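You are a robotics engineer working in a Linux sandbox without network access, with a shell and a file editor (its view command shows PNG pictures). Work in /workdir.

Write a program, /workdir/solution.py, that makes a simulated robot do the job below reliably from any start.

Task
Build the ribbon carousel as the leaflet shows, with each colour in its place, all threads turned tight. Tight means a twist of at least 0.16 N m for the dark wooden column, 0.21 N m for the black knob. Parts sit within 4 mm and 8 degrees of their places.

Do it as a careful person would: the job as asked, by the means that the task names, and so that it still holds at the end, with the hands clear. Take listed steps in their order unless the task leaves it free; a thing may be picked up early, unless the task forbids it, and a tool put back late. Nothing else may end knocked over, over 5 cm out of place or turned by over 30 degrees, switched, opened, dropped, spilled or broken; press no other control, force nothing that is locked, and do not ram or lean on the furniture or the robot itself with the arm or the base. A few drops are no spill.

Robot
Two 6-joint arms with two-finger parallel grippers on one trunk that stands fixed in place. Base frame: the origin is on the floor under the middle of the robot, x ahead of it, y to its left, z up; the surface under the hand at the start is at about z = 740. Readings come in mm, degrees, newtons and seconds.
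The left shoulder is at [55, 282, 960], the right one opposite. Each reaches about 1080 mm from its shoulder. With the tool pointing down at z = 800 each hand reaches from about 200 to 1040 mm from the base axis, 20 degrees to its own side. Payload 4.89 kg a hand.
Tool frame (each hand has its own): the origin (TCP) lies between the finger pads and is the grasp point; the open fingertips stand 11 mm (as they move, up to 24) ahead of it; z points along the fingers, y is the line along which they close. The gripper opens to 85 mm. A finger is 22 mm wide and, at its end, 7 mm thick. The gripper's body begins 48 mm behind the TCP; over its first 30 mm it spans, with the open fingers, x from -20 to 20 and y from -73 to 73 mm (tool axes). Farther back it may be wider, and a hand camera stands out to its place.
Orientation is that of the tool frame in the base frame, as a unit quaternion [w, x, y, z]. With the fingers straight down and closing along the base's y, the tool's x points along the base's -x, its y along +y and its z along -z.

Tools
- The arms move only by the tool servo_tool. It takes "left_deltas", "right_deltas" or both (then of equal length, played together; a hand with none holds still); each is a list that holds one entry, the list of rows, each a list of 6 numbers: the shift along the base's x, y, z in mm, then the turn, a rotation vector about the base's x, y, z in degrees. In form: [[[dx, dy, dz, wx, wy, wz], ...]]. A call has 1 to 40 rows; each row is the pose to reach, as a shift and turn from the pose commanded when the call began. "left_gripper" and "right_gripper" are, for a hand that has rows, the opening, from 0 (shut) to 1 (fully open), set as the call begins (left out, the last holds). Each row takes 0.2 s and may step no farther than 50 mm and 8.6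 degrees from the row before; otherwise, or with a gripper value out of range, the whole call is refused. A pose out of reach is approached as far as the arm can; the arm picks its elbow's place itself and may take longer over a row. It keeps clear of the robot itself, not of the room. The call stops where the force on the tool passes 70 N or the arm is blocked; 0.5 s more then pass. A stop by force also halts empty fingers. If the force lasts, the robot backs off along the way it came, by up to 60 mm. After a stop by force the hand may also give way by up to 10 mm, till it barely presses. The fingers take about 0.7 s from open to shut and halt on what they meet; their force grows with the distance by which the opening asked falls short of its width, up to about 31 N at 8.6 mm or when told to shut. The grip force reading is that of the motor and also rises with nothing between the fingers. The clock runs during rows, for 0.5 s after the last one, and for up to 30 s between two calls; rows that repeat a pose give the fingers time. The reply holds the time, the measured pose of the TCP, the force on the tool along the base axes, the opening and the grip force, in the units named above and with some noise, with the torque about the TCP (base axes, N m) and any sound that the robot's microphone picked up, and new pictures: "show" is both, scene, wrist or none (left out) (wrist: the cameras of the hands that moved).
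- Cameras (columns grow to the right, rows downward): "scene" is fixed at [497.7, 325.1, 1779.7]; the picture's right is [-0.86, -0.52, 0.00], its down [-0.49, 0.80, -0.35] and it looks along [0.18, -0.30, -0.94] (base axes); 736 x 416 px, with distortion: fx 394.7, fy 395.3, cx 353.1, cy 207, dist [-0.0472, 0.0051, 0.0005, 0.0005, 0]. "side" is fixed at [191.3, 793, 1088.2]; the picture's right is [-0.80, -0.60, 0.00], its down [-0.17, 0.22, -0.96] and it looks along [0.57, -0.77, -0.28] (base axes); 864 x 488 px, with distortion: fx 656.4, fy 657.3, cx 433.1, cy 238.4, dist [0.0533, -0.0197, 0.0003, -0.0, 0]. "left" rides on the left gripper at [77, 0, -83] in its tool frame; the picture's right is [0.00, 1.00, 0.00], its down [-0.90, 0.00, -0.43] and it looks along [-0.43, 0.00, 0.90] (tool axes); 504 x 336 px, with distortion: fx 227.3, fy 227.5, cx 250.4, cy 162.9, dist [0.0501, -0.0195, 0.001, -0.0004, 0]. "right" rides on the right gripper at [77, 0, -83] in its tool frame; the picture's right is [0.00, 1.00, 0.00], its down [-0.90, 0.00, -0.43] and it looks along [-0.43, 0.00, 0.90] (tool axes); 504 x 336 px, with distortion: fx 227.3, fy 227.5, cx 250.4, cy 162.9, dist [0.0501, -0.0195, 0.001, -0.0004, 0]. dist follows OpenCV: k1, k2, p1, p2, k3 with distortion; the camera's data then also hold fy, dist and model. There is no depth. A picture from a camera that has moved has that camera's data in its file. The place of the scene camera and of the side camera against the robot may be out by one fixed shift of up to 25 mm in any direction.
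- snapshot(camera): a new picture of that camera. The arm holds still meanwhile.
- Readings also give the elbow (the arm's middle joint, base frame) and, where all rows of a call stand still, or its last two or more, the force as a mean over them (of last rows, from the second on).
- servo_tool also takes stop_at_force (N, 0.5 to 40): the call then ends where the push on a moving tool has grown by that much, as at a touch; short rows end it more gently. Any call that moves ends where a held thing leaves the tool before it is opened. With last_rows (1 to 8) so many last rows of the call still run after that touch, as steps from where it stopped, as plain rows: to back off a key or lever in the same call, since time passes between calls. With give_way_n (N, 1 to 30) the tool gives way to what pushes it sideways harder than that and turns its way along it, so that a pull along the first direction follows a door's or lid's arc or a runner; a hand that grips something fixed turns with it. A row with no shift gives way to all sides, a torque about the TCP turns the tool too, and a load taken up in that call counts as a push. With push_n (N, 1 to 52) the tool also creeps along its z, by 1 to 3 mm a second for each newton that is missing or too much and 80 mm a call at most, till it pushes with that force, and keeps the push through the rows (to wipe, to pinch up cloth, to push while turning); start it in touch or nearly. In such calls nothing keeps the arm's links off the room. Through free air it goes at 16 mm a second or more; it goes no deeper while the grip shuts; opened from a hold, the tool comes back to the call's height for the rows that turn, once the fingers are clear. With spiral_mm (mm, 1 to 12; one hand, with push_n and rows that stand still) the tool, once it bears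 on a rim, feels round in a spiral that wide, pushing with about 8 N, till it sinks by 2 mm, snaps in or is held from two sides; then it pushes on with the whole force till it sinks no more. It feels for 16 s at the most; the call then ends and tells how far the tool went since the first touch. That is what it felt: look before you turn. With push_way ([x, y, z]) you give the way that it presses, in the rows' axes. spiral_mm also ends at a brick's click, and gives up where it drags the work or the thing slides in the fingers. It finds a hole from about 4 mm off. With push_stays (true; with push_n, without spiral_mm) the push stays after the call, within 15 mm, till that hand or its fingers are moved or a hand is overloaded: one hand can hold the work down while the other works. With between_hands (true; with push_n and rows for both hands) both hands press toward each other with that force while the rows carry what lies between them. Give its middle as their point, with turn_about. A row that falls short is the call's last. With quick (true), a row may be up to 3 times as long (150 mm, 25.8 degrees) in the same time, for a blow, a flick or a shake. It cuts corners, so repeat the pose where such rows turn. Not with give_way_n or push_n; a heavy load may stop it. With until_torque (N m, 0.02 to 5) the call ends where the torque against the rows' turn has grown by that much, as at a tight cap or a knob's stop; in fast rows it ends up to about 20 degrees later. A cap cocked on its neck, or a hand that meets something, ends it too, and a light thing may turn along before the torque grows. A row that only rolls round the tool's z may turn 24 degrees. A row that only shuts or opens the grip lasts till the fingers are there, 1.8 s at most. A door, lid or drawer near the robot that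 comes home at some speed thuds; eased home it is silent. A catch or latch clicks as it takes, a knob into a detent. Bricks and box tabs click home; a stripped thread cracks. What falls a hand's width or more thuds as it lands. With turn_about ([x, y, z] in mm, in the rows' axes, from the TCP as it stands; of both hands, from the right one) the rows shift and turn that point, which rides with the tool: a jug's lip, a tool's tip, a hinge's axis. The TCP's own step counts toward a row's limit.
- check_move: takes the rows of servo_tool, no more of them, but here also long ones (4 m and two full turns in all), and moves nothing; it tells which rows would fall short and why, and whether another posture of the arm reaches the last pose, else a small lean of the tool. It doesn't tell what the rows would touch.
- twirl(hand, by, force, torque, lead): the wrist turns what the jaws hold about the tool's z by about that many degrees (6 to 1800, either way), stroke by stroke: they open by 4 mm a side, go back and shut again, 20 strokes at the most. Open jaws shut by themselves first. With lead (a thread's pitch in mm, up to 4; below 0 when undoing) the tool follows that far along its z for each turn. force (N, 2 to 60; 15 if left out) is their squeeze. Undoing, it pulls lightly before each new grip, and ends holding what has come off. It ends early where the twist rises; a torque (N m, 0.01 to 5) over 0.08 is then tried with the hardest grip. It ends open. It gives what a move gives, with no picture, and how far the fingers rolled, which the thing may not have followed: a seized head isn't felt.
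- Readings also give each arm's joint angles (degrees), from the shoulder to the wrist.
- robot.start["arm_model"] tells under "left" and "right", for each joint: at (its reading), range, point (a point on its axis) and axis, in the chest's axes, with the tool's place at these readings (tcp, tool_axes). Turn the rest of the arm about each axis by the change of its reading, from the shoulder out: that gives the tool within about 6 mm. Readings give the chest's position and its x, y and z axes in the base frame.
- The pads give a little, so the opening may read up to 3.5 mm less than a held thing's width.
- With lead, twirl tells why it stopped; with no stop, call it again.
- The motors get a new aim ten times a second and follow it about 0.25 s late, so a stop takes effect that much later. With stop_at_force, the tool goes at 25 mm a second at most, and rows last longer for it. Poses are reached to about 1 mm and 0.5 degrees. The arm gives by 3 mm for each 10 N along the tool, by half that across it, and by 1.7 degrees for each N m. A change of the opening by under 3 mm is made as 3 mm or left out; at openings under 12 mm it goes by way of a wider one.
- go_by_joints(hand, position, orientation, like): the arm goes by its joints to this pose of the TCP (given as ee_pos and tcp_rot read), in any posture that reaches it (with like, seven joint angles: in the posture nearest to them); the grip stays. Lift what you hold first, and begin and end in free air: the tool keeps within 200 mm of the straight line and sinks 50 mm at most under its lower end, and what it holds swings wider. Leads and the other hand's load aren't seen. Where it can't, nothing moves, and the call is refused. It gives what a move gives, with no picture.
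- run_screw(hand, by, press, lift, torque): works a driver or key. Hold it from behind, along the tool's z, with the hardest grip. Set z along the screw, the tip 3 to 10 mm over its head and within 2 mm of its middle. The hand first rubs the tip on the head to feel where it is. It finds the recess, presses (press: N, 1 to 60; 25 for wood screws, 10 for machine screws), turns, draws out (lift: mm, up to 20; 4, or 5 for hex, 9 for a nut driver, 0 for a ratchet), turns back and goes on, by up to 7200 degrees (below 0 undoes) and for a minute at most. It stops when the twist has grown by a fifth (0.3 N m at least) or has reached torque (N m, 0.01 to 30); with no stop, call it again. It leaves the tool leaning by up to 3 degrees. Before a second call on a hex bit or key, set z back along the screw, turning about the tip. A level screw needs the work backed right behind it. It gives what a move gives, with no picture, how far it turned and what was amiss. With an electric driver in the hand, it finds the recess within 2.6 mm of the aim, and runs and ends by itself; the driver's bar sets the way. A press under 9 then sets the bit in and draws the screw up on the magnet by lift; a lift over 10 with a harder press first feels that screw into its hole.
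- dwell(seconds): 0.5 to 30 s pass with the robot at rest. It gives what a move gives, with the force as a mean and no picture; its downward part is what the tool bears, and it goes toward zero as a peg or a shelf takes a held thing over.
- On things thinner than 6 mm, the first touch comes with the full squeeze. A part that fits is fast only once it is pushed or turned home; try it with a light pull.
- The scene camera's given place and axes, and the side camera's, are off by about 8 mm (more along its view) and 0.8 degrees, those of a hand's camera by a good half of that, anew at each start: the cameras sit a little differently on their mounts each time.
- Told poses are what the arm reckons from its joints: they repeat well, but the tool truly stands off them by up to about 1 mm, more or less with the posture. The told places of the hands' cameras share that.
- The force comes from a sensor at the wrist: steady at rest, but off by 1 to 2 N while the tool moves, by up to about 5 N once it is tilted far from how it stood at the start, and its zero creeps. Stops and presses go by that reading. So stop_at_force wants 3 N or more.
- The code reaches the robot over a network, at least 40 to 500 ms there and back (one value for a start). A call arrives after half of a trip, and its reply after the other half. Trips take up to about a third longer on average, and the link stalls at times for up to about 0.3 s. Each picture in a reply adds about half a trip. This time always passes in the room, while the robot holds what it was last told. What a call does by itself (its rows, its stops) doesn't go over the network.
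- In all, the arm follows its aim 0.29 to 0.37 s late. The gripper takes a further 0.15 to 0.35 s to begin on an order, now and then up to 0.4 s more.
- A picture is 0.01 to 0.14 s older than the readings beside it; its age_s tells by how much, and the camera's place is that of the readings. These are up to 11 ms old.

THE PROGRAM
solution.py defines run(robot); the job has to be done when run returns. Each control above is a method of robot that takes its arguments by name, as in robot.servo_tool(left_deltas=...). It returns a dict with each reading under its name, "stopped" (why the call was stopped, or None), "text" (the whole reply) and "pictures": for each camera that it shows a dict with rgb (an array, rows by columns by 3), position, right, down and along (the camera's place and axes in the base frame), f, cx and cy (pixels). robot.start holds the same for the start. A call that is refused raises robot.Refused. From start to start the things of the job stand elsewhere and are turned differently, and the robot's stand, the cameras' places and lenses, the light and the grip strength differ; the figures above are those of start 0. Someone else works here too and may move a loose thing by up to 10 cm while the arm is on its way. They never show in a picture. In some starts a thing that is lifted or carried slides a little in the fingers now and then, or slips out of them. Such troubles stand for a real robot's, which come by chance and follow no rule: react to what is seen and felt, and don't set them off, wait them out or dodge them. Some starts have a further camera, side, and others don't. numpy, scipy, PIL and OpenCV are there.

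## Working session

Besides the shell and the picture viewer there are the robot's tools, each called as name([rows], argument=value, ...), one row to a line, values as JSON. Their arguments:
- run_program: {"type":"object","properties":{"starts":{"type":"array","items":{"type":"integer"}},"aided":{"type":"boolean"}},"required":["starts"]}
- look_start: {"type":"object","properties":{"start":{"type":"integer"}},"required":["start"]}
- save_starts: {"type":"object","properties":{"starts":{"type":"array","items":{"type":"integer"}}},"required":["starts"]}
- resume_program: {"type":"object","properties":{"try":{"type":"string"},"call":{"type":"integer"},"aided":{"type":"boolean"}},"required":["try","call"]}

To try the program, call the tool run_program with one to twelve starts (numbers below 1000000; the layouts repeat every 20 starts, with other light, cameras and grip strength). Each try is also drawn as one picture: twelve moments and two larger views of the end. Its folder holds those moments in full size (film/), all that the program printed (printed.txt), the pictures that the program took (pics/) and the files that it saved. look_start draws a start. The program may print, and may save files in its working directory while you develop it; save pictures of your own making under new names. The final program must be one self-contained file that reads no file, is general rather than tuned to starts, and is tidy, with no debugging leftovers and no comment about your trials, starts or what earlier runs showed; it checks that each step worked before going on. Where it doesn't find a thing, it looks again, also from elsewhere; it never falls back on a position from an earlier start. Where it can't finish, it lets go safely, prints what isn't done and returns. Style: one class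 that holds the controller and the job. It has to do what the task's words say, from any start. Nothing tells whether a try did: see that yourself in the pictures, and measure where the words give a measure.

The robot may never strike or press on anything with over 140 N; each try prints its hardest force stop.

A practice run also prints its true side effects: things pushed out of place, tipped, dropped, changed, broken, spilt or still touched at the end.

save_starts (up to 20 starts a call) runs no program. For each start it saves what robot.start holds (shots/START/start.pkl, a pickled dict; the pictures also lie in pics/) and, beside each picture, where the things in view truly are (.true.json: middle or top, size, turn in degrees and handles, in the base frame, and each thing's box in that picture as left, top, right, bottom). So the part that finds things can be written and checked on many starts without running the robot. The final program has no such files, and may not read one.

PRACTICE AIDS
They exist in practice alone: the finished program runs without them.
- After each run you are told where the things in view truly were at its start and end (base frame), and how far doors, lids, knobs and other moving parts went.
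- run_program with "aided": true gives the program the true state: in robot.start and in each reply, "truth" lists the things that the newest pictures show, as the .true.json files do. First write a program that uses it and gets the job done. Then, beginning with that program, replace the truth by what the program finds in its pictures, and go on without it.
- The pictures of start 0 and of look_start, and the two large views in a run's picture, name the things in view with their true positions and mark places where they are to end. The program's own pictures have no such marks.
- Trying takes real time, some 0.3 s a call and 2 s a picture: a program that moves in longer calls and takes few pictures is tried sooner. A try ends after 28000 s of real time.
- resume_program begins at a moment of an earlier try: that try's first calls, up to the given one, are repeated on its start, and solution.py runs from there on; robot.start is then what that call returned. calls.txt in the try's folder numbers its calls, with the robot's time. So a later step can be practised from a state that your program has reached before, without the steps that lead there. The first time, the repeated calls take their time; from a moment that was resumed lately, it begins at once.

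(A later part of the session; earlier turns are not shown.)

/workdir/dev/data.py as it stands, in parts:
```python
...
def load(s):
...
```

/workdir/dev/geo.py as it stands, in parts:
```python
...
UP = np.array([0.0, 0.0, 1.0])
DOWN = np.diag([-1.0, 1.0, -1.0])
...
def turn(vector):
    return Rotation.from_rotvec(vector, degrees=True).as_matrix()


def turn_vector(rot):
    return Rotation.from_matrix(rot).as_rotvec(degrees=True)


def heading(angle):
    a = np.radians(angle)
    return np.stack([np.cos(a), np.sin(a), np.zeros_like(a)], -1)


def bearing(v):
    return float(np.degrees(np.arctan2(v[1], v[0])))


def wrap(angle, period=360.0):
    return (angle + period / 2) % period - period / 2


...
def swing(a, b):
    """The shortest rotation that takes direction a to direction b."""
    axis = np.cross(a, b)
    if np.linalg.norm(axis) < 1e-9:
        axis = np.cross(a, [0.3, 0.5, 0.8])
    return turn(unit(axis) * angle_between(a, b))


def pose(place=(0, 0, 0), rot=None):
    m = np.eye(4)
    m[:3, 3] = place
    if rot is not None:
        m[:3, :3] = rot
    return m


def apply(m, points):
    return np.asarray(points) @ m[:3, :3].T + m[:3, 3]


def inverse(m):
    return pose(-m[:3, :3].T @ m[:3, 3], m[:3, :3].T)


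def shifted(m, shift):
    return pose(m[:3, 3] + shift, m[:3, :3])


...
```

View /workdir/view/a.png

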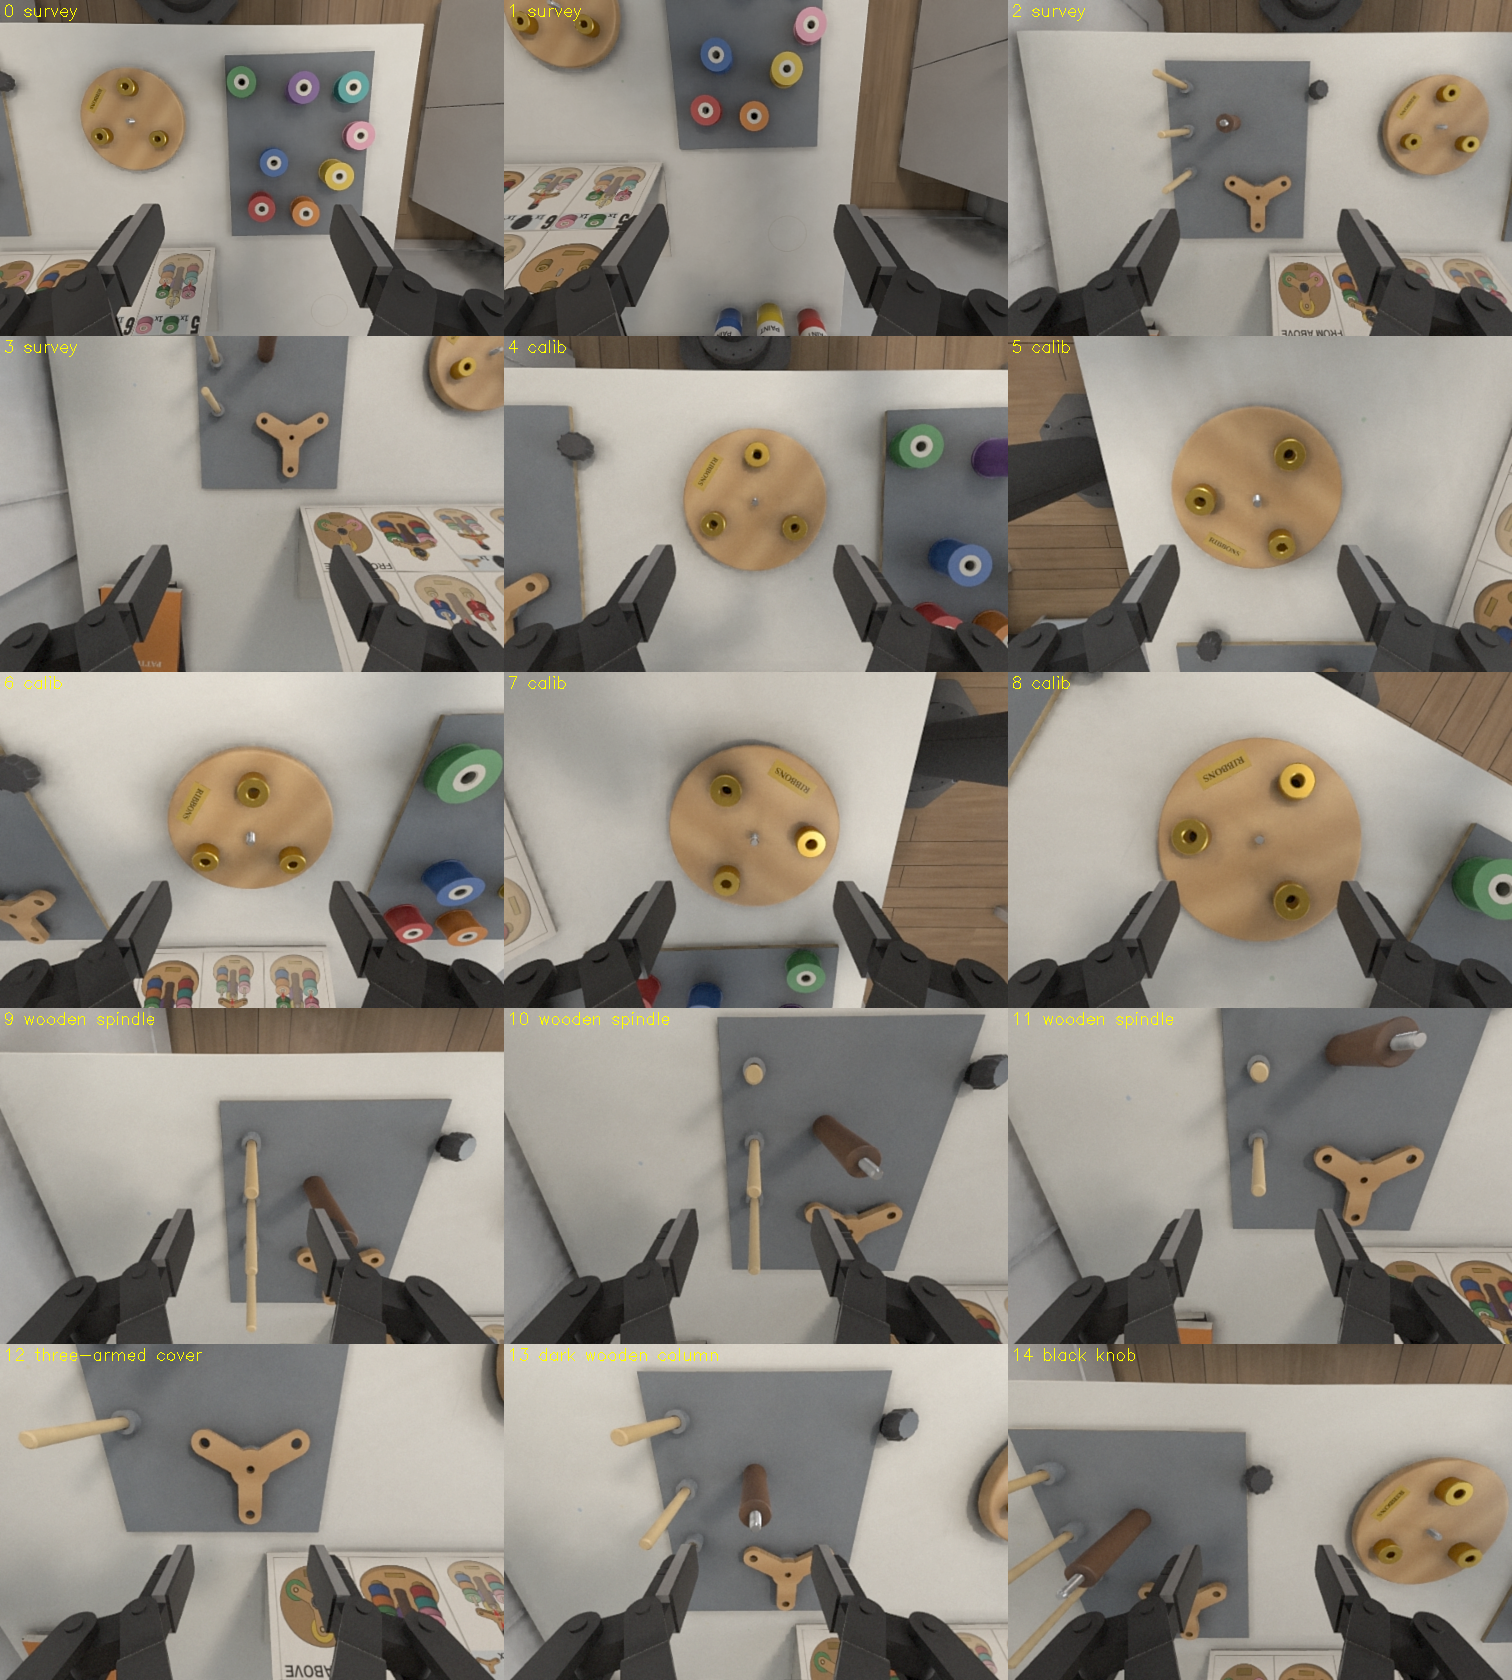

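```bash
cd /workdir && cat > dev/a1.py <<'EOF'
import pickle
STACKS = (('blue', -120), ('red', 120), ('purple', 0), ('orange', -120), ('teal', 120), ('yellow', 0), ('green', -120), ('pink', 120))
def upright(yaw): return turn((0, 0, yaw)) @ DOWN
class Lost(Exception): pass
class A:
    def __init__(s, robot):
        s.robot = robot; s.T = {}; s.log = []; s.calls = []; s.held = None; s.rel = None; s.stage = ''; s.n = 0
        s.hands = {n: Record(name=n) for n in ('left', 'right')}
        s.read(robot.start)
    def read(s, r):
        s.r = r; s.n += 1
        for n, h in s.hands.items():
            if n + '_ee_pos' not in r: continue
            q = r[n + '_tcp_rot']
            h.tool = pose(r[n + '_ee_pos'], Rotation.from_quat([*q[1:], q[0]]).as_matrix())
            h.opening = r[n + '_opening']; h.force = np.array(r[n + '_force']); h.torque = np.array(r[n + '_wrist_torque'])
        sp = []
        for t in r.get('truth', []):
            n = t['name']
            if n == 'wooden spindle':
                old = [k for k in s.T if k.startswith('spindle')]
                if s.n == 1 or len(old) < 3 and all(np.linalg.norm(np.subtract(s.T[k]['centre'], t['centre'])) > 30 for k in old): n = f'spindle{len(old)}'
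                else:
                    free = [k for k in old if not (s.held and s.held[1] == k)]
                    n = min(free, key=lambda k: np.linalg.norm(np.subtract(s.T[k]['centre'], t['centre'])))
                    if s.held and s.held[1].startswith('spindle') and np.linalg.norm(np.subtract(s.T[n]['centre'], t['centre'])) > 8: n = s.held[1]
            else: n = n.replace(' ribbon spool', '').replace('carousel ', '').replace('dark wooden ', '').replace('black ', '').replace('three-armed ', '')
            if s.held and s.held[1] == n:
                rel = apply(inverse(s.held[0].tool), t['centre'])
                if s.rel is not None and (np.linalg.norm(rel - s.rel[0]) > 1.8 or abs(t['tilt'] - s.rel[1]) > 1.5):
                    print('  INHAND', s.n, s.stage, n, s.rel[0].round(1), s.rel[1], '->', rel.round(1), t['tilt'], 'o', s.held[0].opening, 'tcp', s.held[0].tool[:3, 3], t['centre'])
                    s.rel = (rel, t['tilt'])
                if s.rel is None: s.rel = (rel, t['tilt'])
            elif n in s.T and np.linalg.norm(np.subtract(s.T[n]['centre'], t['centre'])[:2]) > 3:
                print('  MOVED', s.n, s.stage, n, s.T[n]['centre'], s.T[n]['yaw'], '->', t['centre'], t['yaw'], t['tilt'], 'hands', [h.tool[:3, 3].round() for h in s.hands.values()])
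            s.T[n] = t
        if r.get('sound'): print('  SOUND', s.n, s.stage, r['sound'])
        if r.get('stopped') and 'push' not in r['stopped'] and 'torque' not in r['stopped'] and 'touch' not in r['stopped']: print('  STOP', s.n, s.stage, r['stopped'][:150])
        s.calls.append((s.stage, {k: v for k, v in r.items() if k != 'pictures'}))
    def drive(s, h, rows, grip=None, **kw):
        o = {h.name + '_deltas': [[[float(x) for x in row] for row in rows]]}
        if grip is not None: o[h.name + '_gripper'] = grip / 85
        s.read(s.robot.servo_tool(**o, **kw)); return s.r
    def go(s, h, goal, grip=None, step=45, hold=0, **kw):
        d = np.r_[goal[:3, 3] - h.tool[:3, 3], turn_vector(goal[:3, :3] @ h.tool[:3, :3].T)]
        a0, a1 = bearing(-h.tool[:3, 0]), bearing(-goal[:3, 0])
        if abs(a1 - a0) > 170:
            s.go(h, pose((goal[:3, 3] + h.tool[:3, 3]) / 2, upright((a0 + a1) / 2)), grip, step); return s.go(h, goal, grip, step, hold, **kw)
        n = min(38, max(1, int(np.ceil(max(np.linalg.norm(d[:3]) / step, np.linalg.norm(d[3:]) / 8)))))
        return s.drive(h, [d * (i + 1) / n for i in range(n)] + [d] * hold, grip, **kw)
    def exact(s, h, goal, **kw):
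        s.go(h, goal, **kw)
        for i in range(2):
            if np.linalg.norm(goal[:3, 3] - h.tool[:3, 3]) < 0.3: break
            s.go(h, goal)
    def travel(s, h, goal, z=1000, **kw):
        if h.tool[2, 3] < z - 5: s.go(h, shifted(h.tool, UP * (z - h.tool[2, 3])))
        top = shifted(goal, UP * max(0, z - goal[2, 3]))
        s.go(h, top, **kw)
        if goal[2, 3] < z: s.go(h, goal)
    def snap(s, h, tag):
        r = s.drive(h, [np.zeros(6)], show='wrist')
        s.log.append(dict(tag=tag, cam=h.name, pic=r['pictures'][h.name], tool=h.tool.copy(), opening=h.opening, truth=dict(s.T), held=s.held and s.held[1]))
    def refresh(s):
        s.read(s.robot.snapshot(camera='scene'))
    def at(s, n): return np.array(s.T[n]['centre'], float)
    def pick(s, h, n, above_bottom, opening, width, yaw=None, z=1000):
        for attempt in range(3):
            s.stage = n + ' approach'
            def grip():
                t = s.T[n]; p = np.array([*t['centre'][:2], t['foot_top_z'][0] + above_bottom]); y = yaw or 0
                if n == 'cover':
                    hub = p - 13.6 * heading(t['yaw'] + 90)
                    y = min((wrap(t['yaw'] + 90 + k * 120) for k in range(3)), key=abs); p = hub + 34 * heading(y)
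                elif yaw is None:
                    oth = np.array([s.at(k) for k in s.T if k != n and 'board' not in k])
                    y = max(range(-90, 91, 15), key=lambda y: min(70, min(np.linalg.norm((oth - p - sg * 35 * heading(y + 90))[:, :2], axis=1).min() for sg in (1, -1))) - abs(y) * 0.02)
                return pose(p, upright(y))
            if s.T[n]['tilt'] > 3: raise Lost(n + ' tilted ' + str(s.T[n]))
            g = grip(); top = s.T[n]['foot_top_z'][1]
            v1 = shifted(g, -g[:3, 0] * 50 + g[:3, 1] * 50); v1[2, 3] = max(top + 90, 920 if h.name == 'right' else 0)
            s.travel(h, v1, z, grip=opening); s.snap(h, n + ' v1')
            g = grip(); v2 = g.copy(); v2[2, 3] = top + 50
            s.go(h, shifted(v2, UP * (v1[2, 3] - v2[2, 3]))); s.go(h, v2); s.snap(h, n + ' v2')
            if np.linalg.norm(grip()[:3, 3] - g[:3, 3]) > 3: continue
            s.stage = n + ' descend'
            s.exact(h, v2); r = s.go(h, g, step=10, stop_at_force=5)
            if r['stopped']: print('  descent stopped', h.tool[:3, 3]); continue
            s.stage = n + ' close'
            s.drive(h, [np.zeros(6)], grip=0)
            if abs(h.opening - width) > 3: print('  empty', h.opening); s.drive(h, [np.zeros(6)], grip=opening); continue
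            s.held = (h, n); s.rel = None; s.snap(h, n + ' gripped')
            s.stage = n + ' lift'
            s.go(h, shifted(h.tool, UP * 30), step=15)
            s.go(h, shifted(h.tool, UP * (z - h.tool[2, 3])))
            s.snap(h, n + ' lifted')
            if abs(h.opening - width) > 3: s.dropped(h, n); continue
            return g
        raise Lost(n + ' not picked')
    def dropped(s, h, n):
        s.drive(h, [np.zeros(6)] * 5); s.refresh(); s.held = None
        print('  DROPPED', n, s.T[n]); s.drive(h, [np.zeros(6)], grip=85)
        p = s.at(n); s.travel(h, pose([p[0] + 30, p[1], 940], upright(0))); s.snap(h, n + ' dropped')
    def place(s, h, n, target, yaw, z_touch, z_end, width, z=1000, release=None):
        s.stage = n + ' carry'
        R = upright(yaw)
        p = target()
        s.travel(h, pose([*(p - R[:, 0] * 45)[:2], z], R), z); s.snap(h, n + ' target')
        if abs(h.opening - width) > 3: s.dropped(h, n); return False
        rel = s.rel[0] * [1, 0, 0] if n != 'cover' and abs(s.rel[0][0]) > 1.5 else np.zeros(3)
        p = target() - R @ rel
        s.go(h, pose([*p[:2], z], R)); s.exact(h, pose([*p[:2], z_touch + 10], R)); s.snap(h, n + ' over')
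        if abs(h.opening - width) > 3: s.dropped(h, n); return False
        s.stage = n + ' insert'
        r = s.go(h, pose([*p[:2], z_end - 3], R), step=8, stop_at_force=4)
        z1 = h.tool[2, 3]
        if z1 > z_end + 4:
            r = s.drive(h, [np.zeros(6)] * 3, push_n=5, spiral_mm=4)
            z2 = h.tool[2, 3]
            if z2 > z_end + 4: s.go(h, shifted(h.tool, UP * (z_end - 2 - z2)), step=8, stop_at_force=4)
            print('  spiral', n, 'touch', round(z1 - z_touch, 1), 'then', round(z2 - z_end, 1), round(h.tool[2, 3] - z_end, 1), (h.tool[:2, 3] - p[:2]).round(1))
        print(n, 't', s.r['time_s'], 'end', round(h.tool[2, 3] - z_end, 1), h.force)
        s.held = None
        if release: s.leave(h, n, release)
        return True
    def leave(s, h, n, opening):
        s.stage = n + ' leave'
        s.drive(h, [np.zeros(6)], grip=opening); s.go(h, shifted(h.tool, UP * (960 - h.tool[2, 3]))); s.snap(h, n + ' placed')
    def screw(s, h, n, opening, want):
        s.stage = n + ' screw'; p = h.tool[:3, 3].copy()
        def roll(to, rise=0, rate=24, **kw):
            by = to - bearing(-h.tool[:3, 0]); k = max(1, int(np.ceil(abs(by) / rate)))
            return s.drive(h, [np.array([0, 0, rise, 0, 0, by]) * (i + 1) / k for i in range(k)], **kw)
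        for k in range(14):
            s.drive(h, [np.zeros(6)], grip=opening); roll(120)
            z = s.T[n]['foot_top_z'][0] + (99 if n == 'column' else 31.5)
            s.go(h, pose([*s.at(n)[:2], z], upright(120))); s.drive(h, [np.zeros(6)], grip=0)
            t0 = h.torque[2]; f0 = h.force.copy()
            r = roll(-120, -0.83, 12, until_torque=0.08)
            if r['stopped']: print('  stroke', k, s.r['time_s'], round(bearing(-h.tool[:3, 0])), t0, h.torque, f0, h.force, s.T[n]['foot_top_z'], 'foot', s.T['foot']['centre'], s.T['foot']['yaw'])
            if r['stopped'] and s.T[n]['foot_top_z'][0] <= (760 if n == 'column' else 874): break
        out = []
        for k in range(12):
            out.append((round(bearing(-h.tool[:3, 0]), 1), h.torque[2]))
            if h.torque[2] > want: break
            s.drive(h, [[0, 0, 0, 0, 0, -0.6]] * 2)
        print('  tight', n, [(a, float(b)) for a, b in out], s.T['foot']['yaw'], s.T[n]['yaw'])
        s.leave(h, n, opening)
    def socket(s, b): return s.at('foot') + 54 * heading(s.T['foot']['yaw'] + 90 + b)
    def job(s):
        L, R = s.hands['left'], s.hands['right']
        for h, sg in ((L, 1), (R, -1)):
            s.go(h, pose([650, sg * 280, 1060], turn((0, 15, 0)) @ DOWN)); s.snap(h, 'survey')
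        s.go(L, pose([560, 380, 1040], DOWN))
        for k in range(3):
            s.pick(R, 'column', 99, 50, 26)
            if s.place(R, 'column', lambda: s.at('foot'), 0, 776 + 99, 765 + 99, 26): break
        s.screw(R, 'column', 38, 0.22)
        for i, b in enumerate((0, 120, -120)):
            for k in range(3):
                s.pick(R, f'spindle{i}', 120, 36, 10, z=1020)
                if s.place(R, f'spindle{i}', lambda: s.socket(b), 0, 776 + 120, 760 + 120, 10, z=1020, release=30): break
        s.travel(R, pose([560, -380, 1040], DOWN), grip=85); s.refresh()
        level = {0: 776, 120: 776, -120: 776}
        for n, b in STACKS:
            H = s.T[n]['size'][2] if s.T[n]['tilt'] < 3 else 0
            def tip():
                k = min((k for k in s.T if k.startswith('spindle')), key=lambda k: np.linalg.norm(s.at(k) - s.socket(b)))
                return s.at(k) + (s.at(k) - s.socket(b)) * 0.5
            try:
                for k in range(3):
                    s.pick(L, n, H + 7, 64, 47.5, z=985)
                    if s.place(L, n, tip, wrap(s.T['foot']['yaw'] + 90 + b, 180), 882 + H + 7, max(837, level[b] + H + 7), 47.5, z=985, release=58): break
                level[b] += H
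            except Lost as e: print('LOST', e); s.held = None
        s.travel(L, pose([560, 380, 1040], DOWN), grip=85); s.refresh()
        for k in range(3):
            s.pick(R, 'cover', 21, 50, 26)
            y = min((wrap(s.T['foot']['yaw'] + 90 + k * 120) for k in range(3)), key=abs)
            if s.place(R, 'cover', lambda: s.at('foot') + 34 * heading(y), y, 885 + 21, 865 + 21, 26, release=40): break
        for k in range(3):
            s.pick(R, 'knob', 31.5, 56, 32)
            if s.place(R, 'knob', lambda: s.at('foot'), 0, 885 + 31.5, 881 + 31.5, 32): break
        s.screw(R, 'knob', 43, 0.3)
        s.travel(R, pose([560, -380, 1040], DOWN), grip=85)
def run(robot):
    a = A(robot)
    try: a.job()
    except Lost as e: print('LOST', e)
    finally:
        pickle.dump(a.log, open('log.pkl', 'wb')); pickle.dump(a.calls, open('calls.pkl', 'wb'))
EOF
cat dev/geo.py dev/a1.py > solution.py && python -c "import ast;ast.parse(open('solution.py').read())" && python - <<'EOF'
import json,glob
for s in range(20):
    T={}
    for f in glob.glob(f'/workdir/shots/{s}/**/*.true.json',recursive=True):
        d=json.load(open(f))
        for t in (d if isinstance(d,list) else d.get('things',d.get('truth',[]))): T[t['name']]=t
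    print(s,[(n,t['tilt']) for n,t in T.items() if t.get('tilt',0)>2], len(T))
EOF
```

```text
0 [('teal ribbon spool', 11), ('green ribbon spool', 12)] 14
1 [('purple ribbon spool', 13)] 14
2 [('teal ribbon spool', 11), ('green ribbon spool', 13)] 14
3 [('black knob', 19)] 14
4 [('green ribbon spool', 12)] 14
5 [] 14
6 [('purple ribbon spool', 14), ('teal ribbon spool', 12), ('green ribbon spool', 12)] 14
7 [('teal ribbon spool', 12), ('black knob', 90)] 14
8 [('green ribbon spool', 12)] 14
9 [('teal ribbon spool', 11)] 14
10 [('purple ribbon spool', 11)] 14
11 [('black knob', 90)] 14
12 [] 14
13 [('green ribbon spool', 11)] 14
14 [('teal ribbon spool', 12), ('green ribbon spool', 13)] 14
15 [('teal ribbon spool', 11)] 14
16 [('purple ribbon spool', 12), ('teal ribbon spool', 12), ('green ribbon spool', 13)] 14
17 [('green ribbon spool', 11)] 14
18 [('green ribbon spool', 12)] 14
19 [('black knob', 90)] 14
```

```bash
cd /workdir && python - <<'EOF'
t=open('dev/a1.py').read()
t=t.replace("""                return pose(p, upright(y))
            if s.T[n]['tilt'] > 3: raise""","""                if t['tilt'] > 3:
                    B = s.T['parts board' if n == 'knob' else 'ribbon spool board']; Rb = turn((0, 0, B['yaw'])); l = Rb.T @ (s.at(n) - B['centre'])
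                    out = Rb @ ([np.sign(l[0]), 0, 0] if abs(l[0]) - 125 > abs(l[1]) - 165 else [0, np.sign(l[1]), 0])
                    ax = UP * np.cos(np.radians(t['tilt'])) + out * np.sin(np.radians(t['tilt']))
                    return pose(s.at(n) + [0, 0, 0] + ax * (above_bottom - t['size'][2] / 2), swing(UP, ax) @ upright(y))
                return pose(p, upright(y))
            if s.T[n]['tilt'] > 25: raise""")
t=t.replace("g = grip(); v2 = g.copy(); v2[2, 3] = top + 50","g = grip(); v2 = shifted(g, -g[:3, 2] * (top + 50 - g[2, 3]))")
t=t.replace("v1[2, 3] = max(","v1[:3, :3] = upright(bearing(-g[:3, 0])); v1[2, 3] = max(")
t=t.replace("H = s.T[n]['size'][2] if s.T[n]['tilt'] < 3 else 0","H = s.T[n]['size'][2]")
open('dev/a1.py','w').write(t)
EOF
cat dev/geo.py dev/a1.py > solution.py
```

```text
(no output)
```

run_program(starts=[32,33,34,35,36,37,38,40,41,42,43,45], aided=true)

```text
start 32: the program ran to its end; ended at 924 s after 485 calls; force stops 0; side effects: none; picture: runs/011_start32/film.png
truly, at the start (base frame, mm): carousel foot middle [615.0, 48.0, 758.0], turned -175.0 degrees; wooden spindle middle [522.0, -299.0, 807.0], turned -91.0 degrees; wooden spindle middle [597.0, -300.0, 807.0], turned -91.0 degrees; wooden spindle middle [672.0, -302.0, 807.0], turned -91.0 degrees; purple ribbon spool middle [584.0, 433.0, 767.0], turned -95.0 degrees; yellow ribbon spool middle [764.0, 510.0, 765.0], turned -123.0 degrees; red ribbon spool middle [607.0, 329.0, 761.0], turned 140.0 degrees; teal ribbon spool middle [544.0, 533.0, 760.0], turned 2.0 degrees; pink ribbon spool middle [652.0, 483.0, 756.0], turned -177.0 degrees; blue ribbon spool middle [655.0, 415.0, 761.0], turned -90.0 degrees; orange ribbon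 spool middle [730.0, 361.0, 760.0], turned 47.0 degrees; green ribbon spool middle [509.0, 335.0, 756.0], turned -86.0 degrees; three-armed cover middle [733.0, -178.0, 760.0], turned -91.0 degrees; dark wooden column middle [584.0, -220.0, 808.0], turned -91.0 degrees; black knob middle [567.0, -169.0, 758.0], turned 43.0 degrees; carousel parts board middle [644.0, -211.0, 751.0], turned -91.0 degrees
truly, at the end (base frame, mm): carousel foot middle [615.0, 48.0, 758.0], turned -175.0 degrees; wooden spindle middle [618.0, -6.0, 821.0], turned -92.0 degrees; wooden spindle middle [660.0, 77.0, 821.0], turned -92.0 degrees; wooden spindle middle [567.0, 72.0, 821.0], turned -91.0 degrees; purple ribbon spool middle [618.0, -5.0, 797.0], turned -137.0 degrees; yellow ribbon spool middle [618.0, -6.0, 837.0], turned 151.0 degrees; red ribbon spool middle [659.0, 78.0, 791.0], turned 172.0 degrees; teal ribbon spool middle [659.0, 78.0, 820.0], turned 37.0 degrees; pink ribbon spool middle [660.0, 77.0, 844.0], turned -142.0 degrees; blue ribbon spool middle [567.0, 72.0, 791.0], turned -54.0 degrees; orange ribbon spool middle [567.0, 72.0, 820.0], turned 21.0 degrees; green ribbon spool middle [567.0, 72.0, 844.0], turned -111.0 degrees; three-armed cover middle [627.0, 55.0, 869.0], turned -59.0 degrees; dark wooden column middle [615.0, 48.0, 823.0], turned -7.0 degrees; black knob middle [615.0, 48.0, 886.0], turned 45.0 degrees; closet door middle [527.0, -616.0, 1056.0], slid to 880.0 (shut 0.0, open 880.0)
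truly, parts that move: closet door slides from 0 (shut) to 880 (open) mm: 880 at the start, 880 to 880 on the way, 880 at the end
 row 4 (right hand): the force on the tool changed by as much as was asked; the commanded pose now lies on the row's line, as far along as t
spindle1 t 233.9 end -0.5 [ 0.3 -0.5  0.4]
  STOP 147 spindle2 insert stopped in row 4 (right hand): the force on the tool changed by as much as was asked; the commanded pose now lies on the row's line, as far along as t
spindle2 t 275.7 end 0.5 [ 0.5 -0.8  1. ]
blue t 323.6 end -3.0 [-0.4  0.3  0.6]
red t 369.6 end -2.5 [ 0.3 -0.4 -0.1]
  MOVED 210 purple approach purple [584.0, 433.0, 767.0] -95.0 -> [583.0, 443.0, 767.0] -95.0 0 hands [array([584., 433., 838.]), array([ 560., -380., 1040.])]
  MOVED 211 purple approach purple [583.0, 443.0, 767.0] -95.0 -> [578.0, 487.0, 767.0] -98.0 0 hands [array([584., 433., 838.]), array([ 560., -380., 1040.])]
purple t 429.7 end -3.1 [0.2 0.1 0. ]
  STOP 261 orange insert stopped in row 12 (left hand): the force on the tool changed by as much as was asked; the commanded pose now lies on the row's line, as far along as t
orange t 476.9 end 0.8 [0.8 0.3 1.1]
  STOP 288 teal insert stopped in row 12 (left hand): the force on the tool changed by as much as was asked; the commanded pose now lies on the row's line, as far along as t
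teal t 526.7 end 0.8 [1.  0.7 0.6]
  STOP 315 yellow insert stopped in row 10 (left hand): the force on the tool changed by as much as was asked; the commanded pose now lies on the row's line, as far along as t
yellow t 576.3 end 0.3 [0.2 0.  0.8]
  STOP 341 green insert stopped in row 8 (left hand): the force on the tool changed by as much as was asked; the commanded pose now lies on the row's line, as far along as th
green t 623.0 end -0.2 [0.2 0.1 0.8]
  STOP 368 pink insert stopped in row 8 (left hand): the force on the tool changed by as much as was asked; the commanded pose now lies on the row's line, as far along as th
pink t 669.5 end 0.3 [-0.2  0.9  0.4]
cover t 716.8 end -1.4 [-0.2 -0.4  2.7]
  STOP 424 knob insert stopped in row 3 (right hand): the force on the tool changed by as much as was asked; the commanded pose now lies on the row's line, as far along as t
knob t 758.7 end -0.9 [ 0.1 -0.8  0.7]
  stroke 8 896.8 -114 0.02 [ 0.23 -0.04 -0.15] [-0.6 -1.5  0.8] [-0.3 -1.3  1. ] [873.0, 898.0] foot [615.0, 48.0, 758.0] -175.0
  tight knob [(-114.3, -0.15), (-113.8, -0.02), (-114.2, 0.15), (-115.0, 0.17), (-115.3, 0.19), (-116.0, 0.18), (-116.7, 0.19), (-117.3, 0.22), (-118.0, 0.23), (-118.2, 0.24), (-118.9, 0.25), (-119.5, 0.24)] -175.0 45.0

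start 33: the program ran to its end; ended at 953 s after 508 calls; force stops 0; side effects: none; picture: runs/011_start33/film.png
truly, at the start (base frame, mm): carousel foot middle [664.0, 100.0, 758.0], turned -174.0 degrees; wooden spindle middle [582.0, -271.0, 807.0], turned -95.0 degrees; wooden spindle middle [657.0, -278.0, 807.0], turned -95.0 degrees; wooden spindle middle [732.0, -285.0, 807.0], turned -95.0 degrees; purple ribbon spool middle [543.0, 487.0, 767.0], turned -81.0 degrees; yellow ribbon spool middle [786.0, 494.0, 765.0], turned 101.0 degrees; red ribbon spool middle [665.0, 329.0, 761.0], turned 95.0 degrees; teal ribbon spool middle [626.0, 536.0, 760.0], turned -10.0 degrees; pink ribbon spool middle [705.0, 497.0, 756.0], turned -90.0 degrees; blue ribbon spool middle [669.0, 410.0, 761.0], turned 141.0 degrees; orange ribbon spool middle [817.0, 362.0, 760.0], turned 180.0 degrees; green ribbon spool middle [535.0, 285.0, 755.0], turned 140.0 degrees; three-armed cover middle [802.0, -167.0, 760.0], turned -95.0 degrees; dark wooden column middle [650.0, -197.0, 808.0], turned -95.0 degrees; black knob middle [555.0, -95.0, 758.0], turned 144.0 degrees; carousel parts board middle [710.0, -193.0, 751.0], turned -95.0 degrees
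truly, at the end (base frame, mm): carousel foot middle [664.0, 100.0, 758.0], turned -174.0 degrees; wooden spindle middle [668.0, 46.0, 821.0], turned -98.0 degrees; wooden spindle middle [709.0, 130.0, 821.0], turned -96.0 degrees; wooden spindle middle [616.0, 123.0, 821.0], turned -98.0 degrees; purple ribbon spool middle [669.0, 46.0, 797.0], turned -164.0 degrees; yellow ribbon spool middle [668.0, 45.0, 837.0], turned 17.0 degrees; red ribbon spool middle [709.0, 131.0, 791.0], turned 132.0 degrees; teal ribbon spool middle [709.0, 130.0, 820.0], turned 26.0 degrees; pink ribbon spool middle [710.0, 130.0, 844.0], turned -54.0 degrees; blue ribbon spool middle [615.0, 122.0, 791.0], turned 54.0 degrees; orange ribbon spool middle [616.0, 123.0, 820.0], turned 156.0 degrees; green ribbon spool middle [616.0, 123.0, 844.0], turned 113.0 degrees; three-armed cover middle [676.0, 107.0, 869.0], turned -59.0 degrees; dark wooden column middle [664.0, 100.0, 823.0], turned -8.0 degrees; black knob middle [664.0, 100.0, 886.0], turned 145.0 degrees; closet door middle [577.0, -616.0, 1056.0], slid to 880.0 (shut 0.0, open 880.0)
truly, parts that move: closet door slides from 0 (shut) to 880 (open) mm: 880 at the start, 880 to 880 on the way, 880 at the end
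13.0 end -2.9 [-0.4 -0.1  1.6]
purple t 461.8 end -2.3 [ 0.3 -1.   0.1]
  STOP 282 orange insert stopped in row 12 (left hand): the force on the tool changed by as much as was asked; the commanded pose now lies on the row's line, as far along as t
orange t 509.8 end 0.5 [-0.1 -0.5  0.6]
  STOP 309 teal insert stopped in row 12 (left hand): the force on the tool changed by as much as was asked; the commanded pose now lies on the row's line, as far along as t
teal t 557.8 end 0.2 [-0.5 -0.6  0.9]
  STOP 336 yellow insert stopped in row 10 (left hand): the force on the tool changed by as much as was asked; the commanded pose now lies on the row's line, as far along as t
yellow t 606.6 end 0.4 [-0.1 -0.4  1.4]
  INHAND 356 green carry green [-0.5  0.5 17.5] 11 -> [-0.5  1.  18. ] 9 o 48.8 tcp [658.1 103.4 985. ] [659.0, 104.0, 967.0]
  INHAND 363 green insert green [-0.5  1.  18. ] 9 -> [-0.6  0.2 17.7] 7 o 48.5 tcp [617.4 121.1 896.7] [618.0, 121.0, 879.0]
  STOP 363 green insert stopped in row 5 (left hand): the force on the tool changed by as much as was asked; the commanded pose now lies on the row's line, as far along as th
  INHAND 364 green insert green [-0.6  0.2 17.7] 7 -> [ 0.5  0.2 17.7] 1 o 47.3 tcp [615.8 120.1 861.7] [615.0, 120.0, 844.0]
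  STOP 364 green insert stopped in row 3 (left hand): it sank and bears again, or is held from two sides; the commanded pose is now the measured one
  spiral green touch -12.3 then 0.7 0.7 [-0.9 -1.9]
green t 660.2 end 0.7 [ 0.1 -0.5  1.4]
  STOP 391 pink insert stopped in row 8 (left hand): the force on the tool changed by as much as was asked; the commanded pose now lies on the row's line, as far along as th
pink t 707.3 end -0.2 [ 0.2 -0.5  1.2]
  STOP 420 cover insert stopped in row 5 (right hand): the force on the tool changed by as much as was asked; the commanded pose now lies on the row's line, as far along as t
cover t 754.1 end -1.2 [-0.6  0.1  0.9]
  STOP 447 knob insert stopped in row 3 (right hand): the force on the tool changed by as much as was asked; the commanded pose now lies on the row's line, as far along as t
knob t 795.6 end -0.5 [-1.4 -0.2  0.9]
  stroke 8 925.7 -114 -0.01 [-0.12 -0.06 -0.14] [-0.1  1.1  0.4] [-0.4  0.3  0.5] [873.0, 898.0] foot [664.0, 100.0, 758.0] -174.0
  tight knob [(-113.8, -0.14), (-114.0, 0.11), (-114.5, 0.11), (-115.3, 0.13), (-115.7, 0.14), (-116.4, 0.14), (-116.8, 0.17), (-117.5, 0.17), (-118.2, 0.18), (-118.9, 0.17), (-119.2, 0.2), (-119.9, 0.19)] -174.0 145.0

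start 34: the program ran to its end; ended at 790 s after 486 calls; force stops 0; side effects: none; picture: runs/011_start34/film.png
truly, at the start (base frame, mm): carousel foot middle [601.0, 81.0, 758.0], turned -41.0 degrees; wooden spindle middle [539.0, -279.0, 807.0], turned -91.0 degrees; wooden spindle middle [614.0, -281.0, 807.0], turned -91.0 degrees; wooden spindle middle [689.0, -283.0, 807.0], turned -91.0 degrees; purple ribbon spool middle [491.0, 457.0, 767.0], turned 20.0 degrees; yellow ribbon spool middle [742.0, 338.0, 765.0], turned 77.0 degrees; red ribbon spool middle [655.0, 333.0, 761.0], turned -90.0 degrees; teal ribbon spool middle [719.0, 548.0, 759.0], turned -96.0 degrees; pink ribbon spool middle [621.0, 486.0, 756.0], turned -54.0 degrees; blue ribbon spool middle [655.0, 415.0, 761.0], turned -90.0 degrees; orange ribbon spool middle [727.0, 473.0, 760.0], turned -147.0 degrees; green ribbon spool middle [534.0, 285.0, 755.0], turned 115.0 degrees; three-armed cover middle [751.0, -159.0, 760.0], turned -91.0 degrees; dark wooden column middle [601.0, -201.0, 808.0], turned -91.0 degrees; black knob middle [628.0, -102.0, 758.0], turned -5.0 degrees; ribbon spool board middle [655.0, 415.0, 743.0], turned -90.0 degrees
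truly, at the end (base frame, mm): carousel foot middle [601.0, 81.0, 758.0], turned -42.0 degrees; wooden spindle middle [637.0, 120.0, 821.0], turned -92.0 degrees; wooden spindle middle [548.0, 92.0, 821.0], turned -93.0 degrees; wooden spindle middle [617.0, 29.0, 821.0], turned -94.0 degrees; purple ribbon spool middle [637.0, 121.0, 797.0], turned 65.0 degrees; yellow ribbon spool middle [637.0, 120.0, 837.0], turned 124.0 degrees; red ribbon spool middle [549.0, 92.0, 791.0], turned -102.0 degrees; teal ribbon spool middle [548.0, 92.0, 820.0], turned -109.0 degrees; pink ribbon spool middle [548.0, 92.0, 844.0], turned -66.0 degrees; blue ribbon spool middle [618.0, 30.0, 791.0], turned -72.0 degrees; orange ribbon spool middle [618.0, 28.0, 820.0], turned -144.0 degrees; green ribbon spool middle [617.0, 29.0, 844.0], turned 42.0 degrees; three-armed cover middle [610.0, 90.0, 869.0], turned -44.0 degrees; dark wooden column middle [601.0, 81.0, 823.0], turned -3.0 degrees; black knob middle [601.0, 81.0, 886.0], turned -69.0 degrees; closet door middle [527.0, -616.0, 1056.0], slid to 880.0 (shut 0.0, open 880.0)
truly, parts that move: closet door slides from 0 (shut) to 880 (open) mm: 880 at the start, 880 to 880 on the way, 880 at the end
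]
blue t 284.3 end -2.6 [ 0.  -1.1 -0.4]
red t 319.7 end -3.1 [-0.7  0.1 -0.6]
purple t 358.1 end -2.9 [-0.3 -0.2 -0.5]
  STOP 254 orange insert stopped in row 12 (left hand): the force on the tool changed by as much as was asked; the commanded pose now lies on the row's line, as far along as t
orange t 397.3 end 0.7 [ 0.2 -0.3  0.4]
  INHAND 272 teal carry teal [ 0.5 -0.2 20.8] 12 -> [ 0.5 -0.3 21.4] 0 o 47.7 tcp [591.5  81.2 985.4] [591.0, 81.0, 964.0]
  STOP 277 teal insert stopped in row 12 (left hand): the force on the tool changed by as much as was asked; the commanded pose now lies on the row's line, as far along as t
teal t 435.6 end 0.1 [-0.1 -0.4  0.6]
  MOVED 286 yellow approach yellow [742.0, 338.0, 765.0] 77.0 -> [737.0, 357.0, 765.0] 77.0 0 hands [array([742., 338., 834.]), array([ 560., -380., 1040.])]
  MOVED 287 yellow approach yellow [737.0, 357.0, 765.0] 77.0 -> [717.0, 429.0, 765.0] 77.0 0 hands [array([742., 338., 834.]), array([ 560., -380., 1040.])]
  STOP 311 yellow insert stopped in row 10 (left hand): the force on the tool changed by as much as was asked; the commanded pose now lies on the row's line, as far along as t
yellow t 482.0 end -0.4 [-0.3 -0.1 -0.1]
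  INHAND 331 green carry green [-0.6  0.4 17.4] 13 -> [-0.2 -0.3 17. ] 0 o 47.7 tcp [632.3 -12.7 985. ] [632.0, -13.0, 968.0]
  STOP 338 green insert stopped in row 8 (left hand): the force on the tool changed by as much as was asked; the commanded pose now lies on the row's line, as far along as th
green t 519.8 end 0.1 [0.4 0.2 0.4]
  STOP 365 pink insert stopped in row 8 (left hand): the force on the tool changed by as much as was asked; the commanded pose now lies on the row's line, as far along as th
pink t 560.3 end -0.3 [0.  0.5 0.9]
  STOP 394 cover insert stopped in row 5 (right hand): the force on the tool changed by as much as was asked; the commanded pose now lies on the row's line, as far along as t
cover t 599.3 end -1.0 [-0.2  0.7  0.5]
  STOP 420 knob insert stopped in row 3 (right hand): the force on the tool changed by as much as was asked; the commanded pose now lies on the row's line, as far along as t
knob t 634.3 end -0.4 [-0.2  0.  -0.8]
  stroke 9 768.3 65 -0.01 [ 0.02 -0.06 -0.12] [-0.7  0.2  0. ] [-0.4  0.  -0.4] [873.0, 898.0] foot [601.0, 81.0, 758.0] -42.0
  tight knob [(65.2, -0.12), (65.1, 0.12), (64.6, 0.13), (64.2, 0.13), (63.3, 0.14), (62.9, 0.15), (62.3, 0.16), (61.6, 0.19), (61.2, 0.21), (60.5, 0.19), (59.9, 0.2), (59.2, 0.17)] -42.0 -69.0

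start 35: the program ran to its end; ended at 761 s after 479 calls; force stops 0; side effects: none; picture: runs/011_start35/film.png
truly, at the start (base frame, mm): carousel foot middle [574.0, 104.0, 758.0], turned 53.0 degrees; wooden spindle middle [485.0, -305.0, 807.0], turned -90.0 degrees; wooden spindle middle [560.0, -305.0, 807.0], turned -90.0 degrees; wooden spindle middle [635.0, -305.0, 807.0], turned -90.0 degrees; purple ribbon spool middle [515.0, 407.0, 767.0], turned -80.0 degrees; yellow ribbon spool middle [715.0, 507.0, 765.0], turned -49.0 degrees; red ribbon spool middle [605.0, 333.0, 761.0], turned -90.0 degrees; teal ribbon spool middle [429.0, 317.0, 758.0], turned 71.0 degrees; pink ribbon spool middle [564.0, 503.0, 756.0], turned 82.0 degrees; blue ribbon spool middle [605.0, 415.0, 761.0], turned -90.0 degrees; orange ribbon spool middle [708.0, 383.0, 760.0], turned -169.0 degrees; green ribbon spool middle [500.0, 333.0, 756.0], turned -90.0 degrees; three-armed cover middle [694.0, -180.0, 760.0], turned -90.0 degrees; dark wooden column middle [545.0, -225.0, 808.0], turned -90.0 degrees; black knob middle [717.0, -270.0, 758.0], turned 5.0 degrees; ribbon spool board middle [605.0, 415.0, 743.0], turned -90.0 degrees
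truly, at the end (base frame, mm): carousel foot middle [575.0, 101.0, 758.0], turned 47.0 degrees; wooden spindle middle [536.0, 138.0, 821.0], turned -84.0 degrees; wooden spindle middle [562.0, 48.0, 821.0], turned -95.0 degrees; wooden spindle middle [627.0, 116.0, 821.0], turned -95.0 degrees; purple ribbon spool middle [536.0, 137.0, 797.0], turned 180.0 degrees; yellow ribbon spool middle [536.0, 138.0, 837.0], turned -92.0 degrees; red ribbon spool middle [563.0, 48.0, 791.0], turned -12.0 degrees; teal ribbon spool middle [562.0, 48.0, 820.0], turned 150.0 degrees; pink ribbon spool middle [562.0, 48.0, 844.0], turned 160.0 degrees; blue ribbon spool middle [627.0, 116.0, 791.0], turned -132.0 degrees; orange ribbon spool middle [627.0, 116.0, 820.0], turned -151.0 degrees; green ribbon spool middle [627.0, 116.0, 844.0], turned -72.0 degrees; three-armed cover middle [588.0, 104.0, 869.0], turned -76.0 degrees; dark wooden column middle [575.0, 101.0, 823.0], turned -8.0 degrees; black knob middle [575.0, 101.0, 886.0], turned 4.0 degrees; closet door middle [477.0, -616.0, 1056.0], slid to 880.0 (shut 0.0, open 880.0)
truly, parts that move: closet door slides from 0 (shut) to 880 (open) mm: 880 at the start, 880 to 880 on the way, 880 at the end
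e, as far along as t
yellow t 478.9 end 0.5 [ 0.2 -0.2  0.8]
  STOP 337 green insert stopped in row 8 (left hand): the force on the tool changed by as much as was asked; the commanded pose now lies on the row's line, as far along as th
green t 512.4 end -0.3 [0.3 0.4 0.6]
  STOP 364 pink insert stopped in row 8 (left hand): the force on the tool changed by as much as was asked; the commanded pose now lies on the row's line, as far along as th
pink t 549.5 end -0.1 [-0.1 -0.2  1. ]
  STOP 393 cover insert stopped in row 5 (right hand): the force on the tool changed by as much as was asked; the commanded pose now lies on the row's line, as far along as t
cover t 588.6 end -0.8 [0.1 0.2 0.6]
  STOP 418 knob insert stopped in row 3 (right hand): the force on the tool changed by as much as was asked; the commanded pose now lies on the row's line, as far along as t
knob t 621.8 end -0.6 [-0.1 -0.1 -0.2]
  MOVED 423 knob screw spindle0 [531.0, 137.0, 821.0] -80.0 -> [535.0, 138.0, 821.0] -84.0 0 hands [array([ 560.,  380., 1040.]), array([575., 102., 912.])]
  MOVED 423 knob screw spindle2 [623.0, 123.0, 821.0] -90.0 -> [626.0, 117.0, 821.0] -94.0 0 hands [array([ 560.,  380., 1040.]), array([575., 102., 912.])]
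  MOVED 423 knob screw purple [531.0, 136.0, 797.0] -176.0 -> [536.0, 137.0, 797.0] 180.0 0 hands [array([ 560.,  380., 1040.]), array([575., 102., 912.])]
  MOVED 423 knob screw yellow [531.0, 137.0, 837.0] -87.0 -> [535.0, 138.0, 837.0] -91.0 0 hands [array([ 560.,  380., 1040.]), array([575., 102., 912.])]
  MOVED 423 knob screw blue [623.0, 122.0, 791.0] -128.0 -> [626.0, 116.0, 791.0] -132.0 0 hands [array([ 560.,  380., 1040.]), array([575., 102., 912.])]
  MOVED 423 knob screw orange [623.0, 122.0, 820.0] -146.0 -> [626.0, 116.0, 820.0] -151.0 0 hands [array([ 560.,  380., 1040.]), array([575., 102., 912.])]
  MOVED 423 knob screw green [623.0, 122.0, 844.0] -67.0 -> [626.0, 117.0, 844.0] -72.0 0 hands [array([ 560.,  380., 1040.]), array([575., 102., 912.])]
  MOVED 423 knob screw cover [585.0, 108.0, 869.0] -68.0 -> [587.0, 105.0, 869.0] -73.0 0 hands [array([ 560.,  380., 1040.]), array([575., 102., 912.])]
  stroke 8 739.0 -117 -0.02 [ 0.03 -0.02 -0.13] [-0.5  0.1 -0.3] [-0.3 -0.2 -0.6] [873.0, 898.0] foot [575.0, 101.0, 758.0] 47.0
  tight knob [(-116.7, -0.13), (-116.8, 0.13), (-117.2, 0.15), (-118.0, 0.16), (-118.4, 0.16), (-119.1, 0.19), (-119.5, 0.2), (-120.2, 0.16), (-120.9, 0.17), (-121.2, 0.19), (-121.8, 0.19), (-122.6, 0.18)] 47.0 4.0

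start 36: the program ran to its end; ended at 801 s after 489 calls; force stops 0; side effects: none; picture: runs/011_start36/film.png
truly, at the start (base frame, mm): carousel foot middle [773.0, -17.0, 758.0], turned -155.0 degrees; wooden spindle middle [664.0, -394.0, 807.0], turned -85.0 degrees; wooden spindle middle [739.0, -387.0, 807.0], turned -85.0 degrees; wooden spindle middle [814.0, -380.0, 807.0], turned -85.0 degrees; purple ribbon spool middle [582.0, 204.0, 766.0], turned -114.0 degrees; yellow ribbon spool middle [827.0, 404.0, 765.0], turned -175.0 degrees; red ribbon spool middle [755.0, 233.0, 761.0], turned -90.0 degrees; teal ribbon spool middle [582.0, 381.0, 759.0], turned 94.0 degrees; pink ribbon spool middle [697.0, 308.0, 756.0], turned -83.0 degrees; blue ribbon spool middle [823.0, 309.0, 761.0], turned 86.0 degrees; orange ribbon spool middle [848.0, 229.0, 760.0], turned 36.0 degrees; green ribbon spool middle [682.0, 183.0, 755.0], turned 14.0 degrees; three-armed cover middle [861.0, -251.0, 760.0], turned -85.0 degrees; dark wooden column middle [717.0, -309.0, 808.0], turned -85.0 degrees; black knob middle [757.0, -181.0, 758.0], turned -131.0 degrees; ribbon spool board middle [755.0, 315.0, 743.0], turned -90.0 degrees
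truly, at the end (base frame, mm): carousel foot middle [758.0, 0.0, 758.0], turned -176.0 degrees; wooden spindle middle [762.0, -53.0, 821.0], turned -96.0 degrees; wooden spindle middle [802.0, 31.0, 821.0], turned -84.0 degrees; wooden spindle middle [709.0, 24.0, 821.0], turned -110.0 degrees; purple ribbon spool middle [762.0, -54.0, 797.0], turned 160.0 degrees; yellow ribbon spool middle [762.0, -52.0, 837.0], turned 102.0 degrees; red ribbon spool middle [803.0, 31.0, 791.0], turned -56.0 degrees; teal ribbon spool middle [802.0, 31.0, 820.0], turned 126.0 degrees; pink ribbon spool middle [802.0, 31.0, 844.0], turned -50.0 degrees; blue ribbon spool middle [710.0, 23.0, 791.0], turned 139.0 degrees; orange ribbon spool middle [709.0, 24.0, 820.0], turned 15.0 degrees; green ribbon spool middle [709.0, 24.0, 844.0], turned -9.0 degrees; three-armed cover middle [769.0, 9.0, 869.0], turned -54.0 degrees; dark wooden column middle [758.0, 0.0, 823.0], turned -47.0 degrees; black knob middle [758.0, 0.0, 886.0], turned -110.0 degrees; closet door middle [627.0, -716.0, 1056.0], slid to 880.0 (shut 0.0, open 880.0)
truly, parts that move: closet door slides from 0 (shut) to 880 (open) mm: 880 at the start, 880 to 880 on the way, 880 at the end
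y([760.,  -4., 906.])]
  MOVED 463 knob screw spindle2 [711.0, 17.0, 821.0] -85.0 -> [710.0, 20.0, 822.0] -87.0 1 hands [array([ 560.,  380., 1040.]), array([760.,  -4., 906.])]
  MOVED 463 knob screw purple [770.0, -55.0, 797.0] 166.0 -> [766.0, -55.0, 798.0] 164.0 0 hands [array([ 560.,  380., 1040.]), array([760.,  -4., 906.])]
  MOVED 463 knob screw yellow [770.0, -54.0, 837.0] 104.0 -> [766.0, -54.0, 838.0] 102.0 0 hands [array([ 560.,  380., 1040.]), array([760.,  -4., 906.])]
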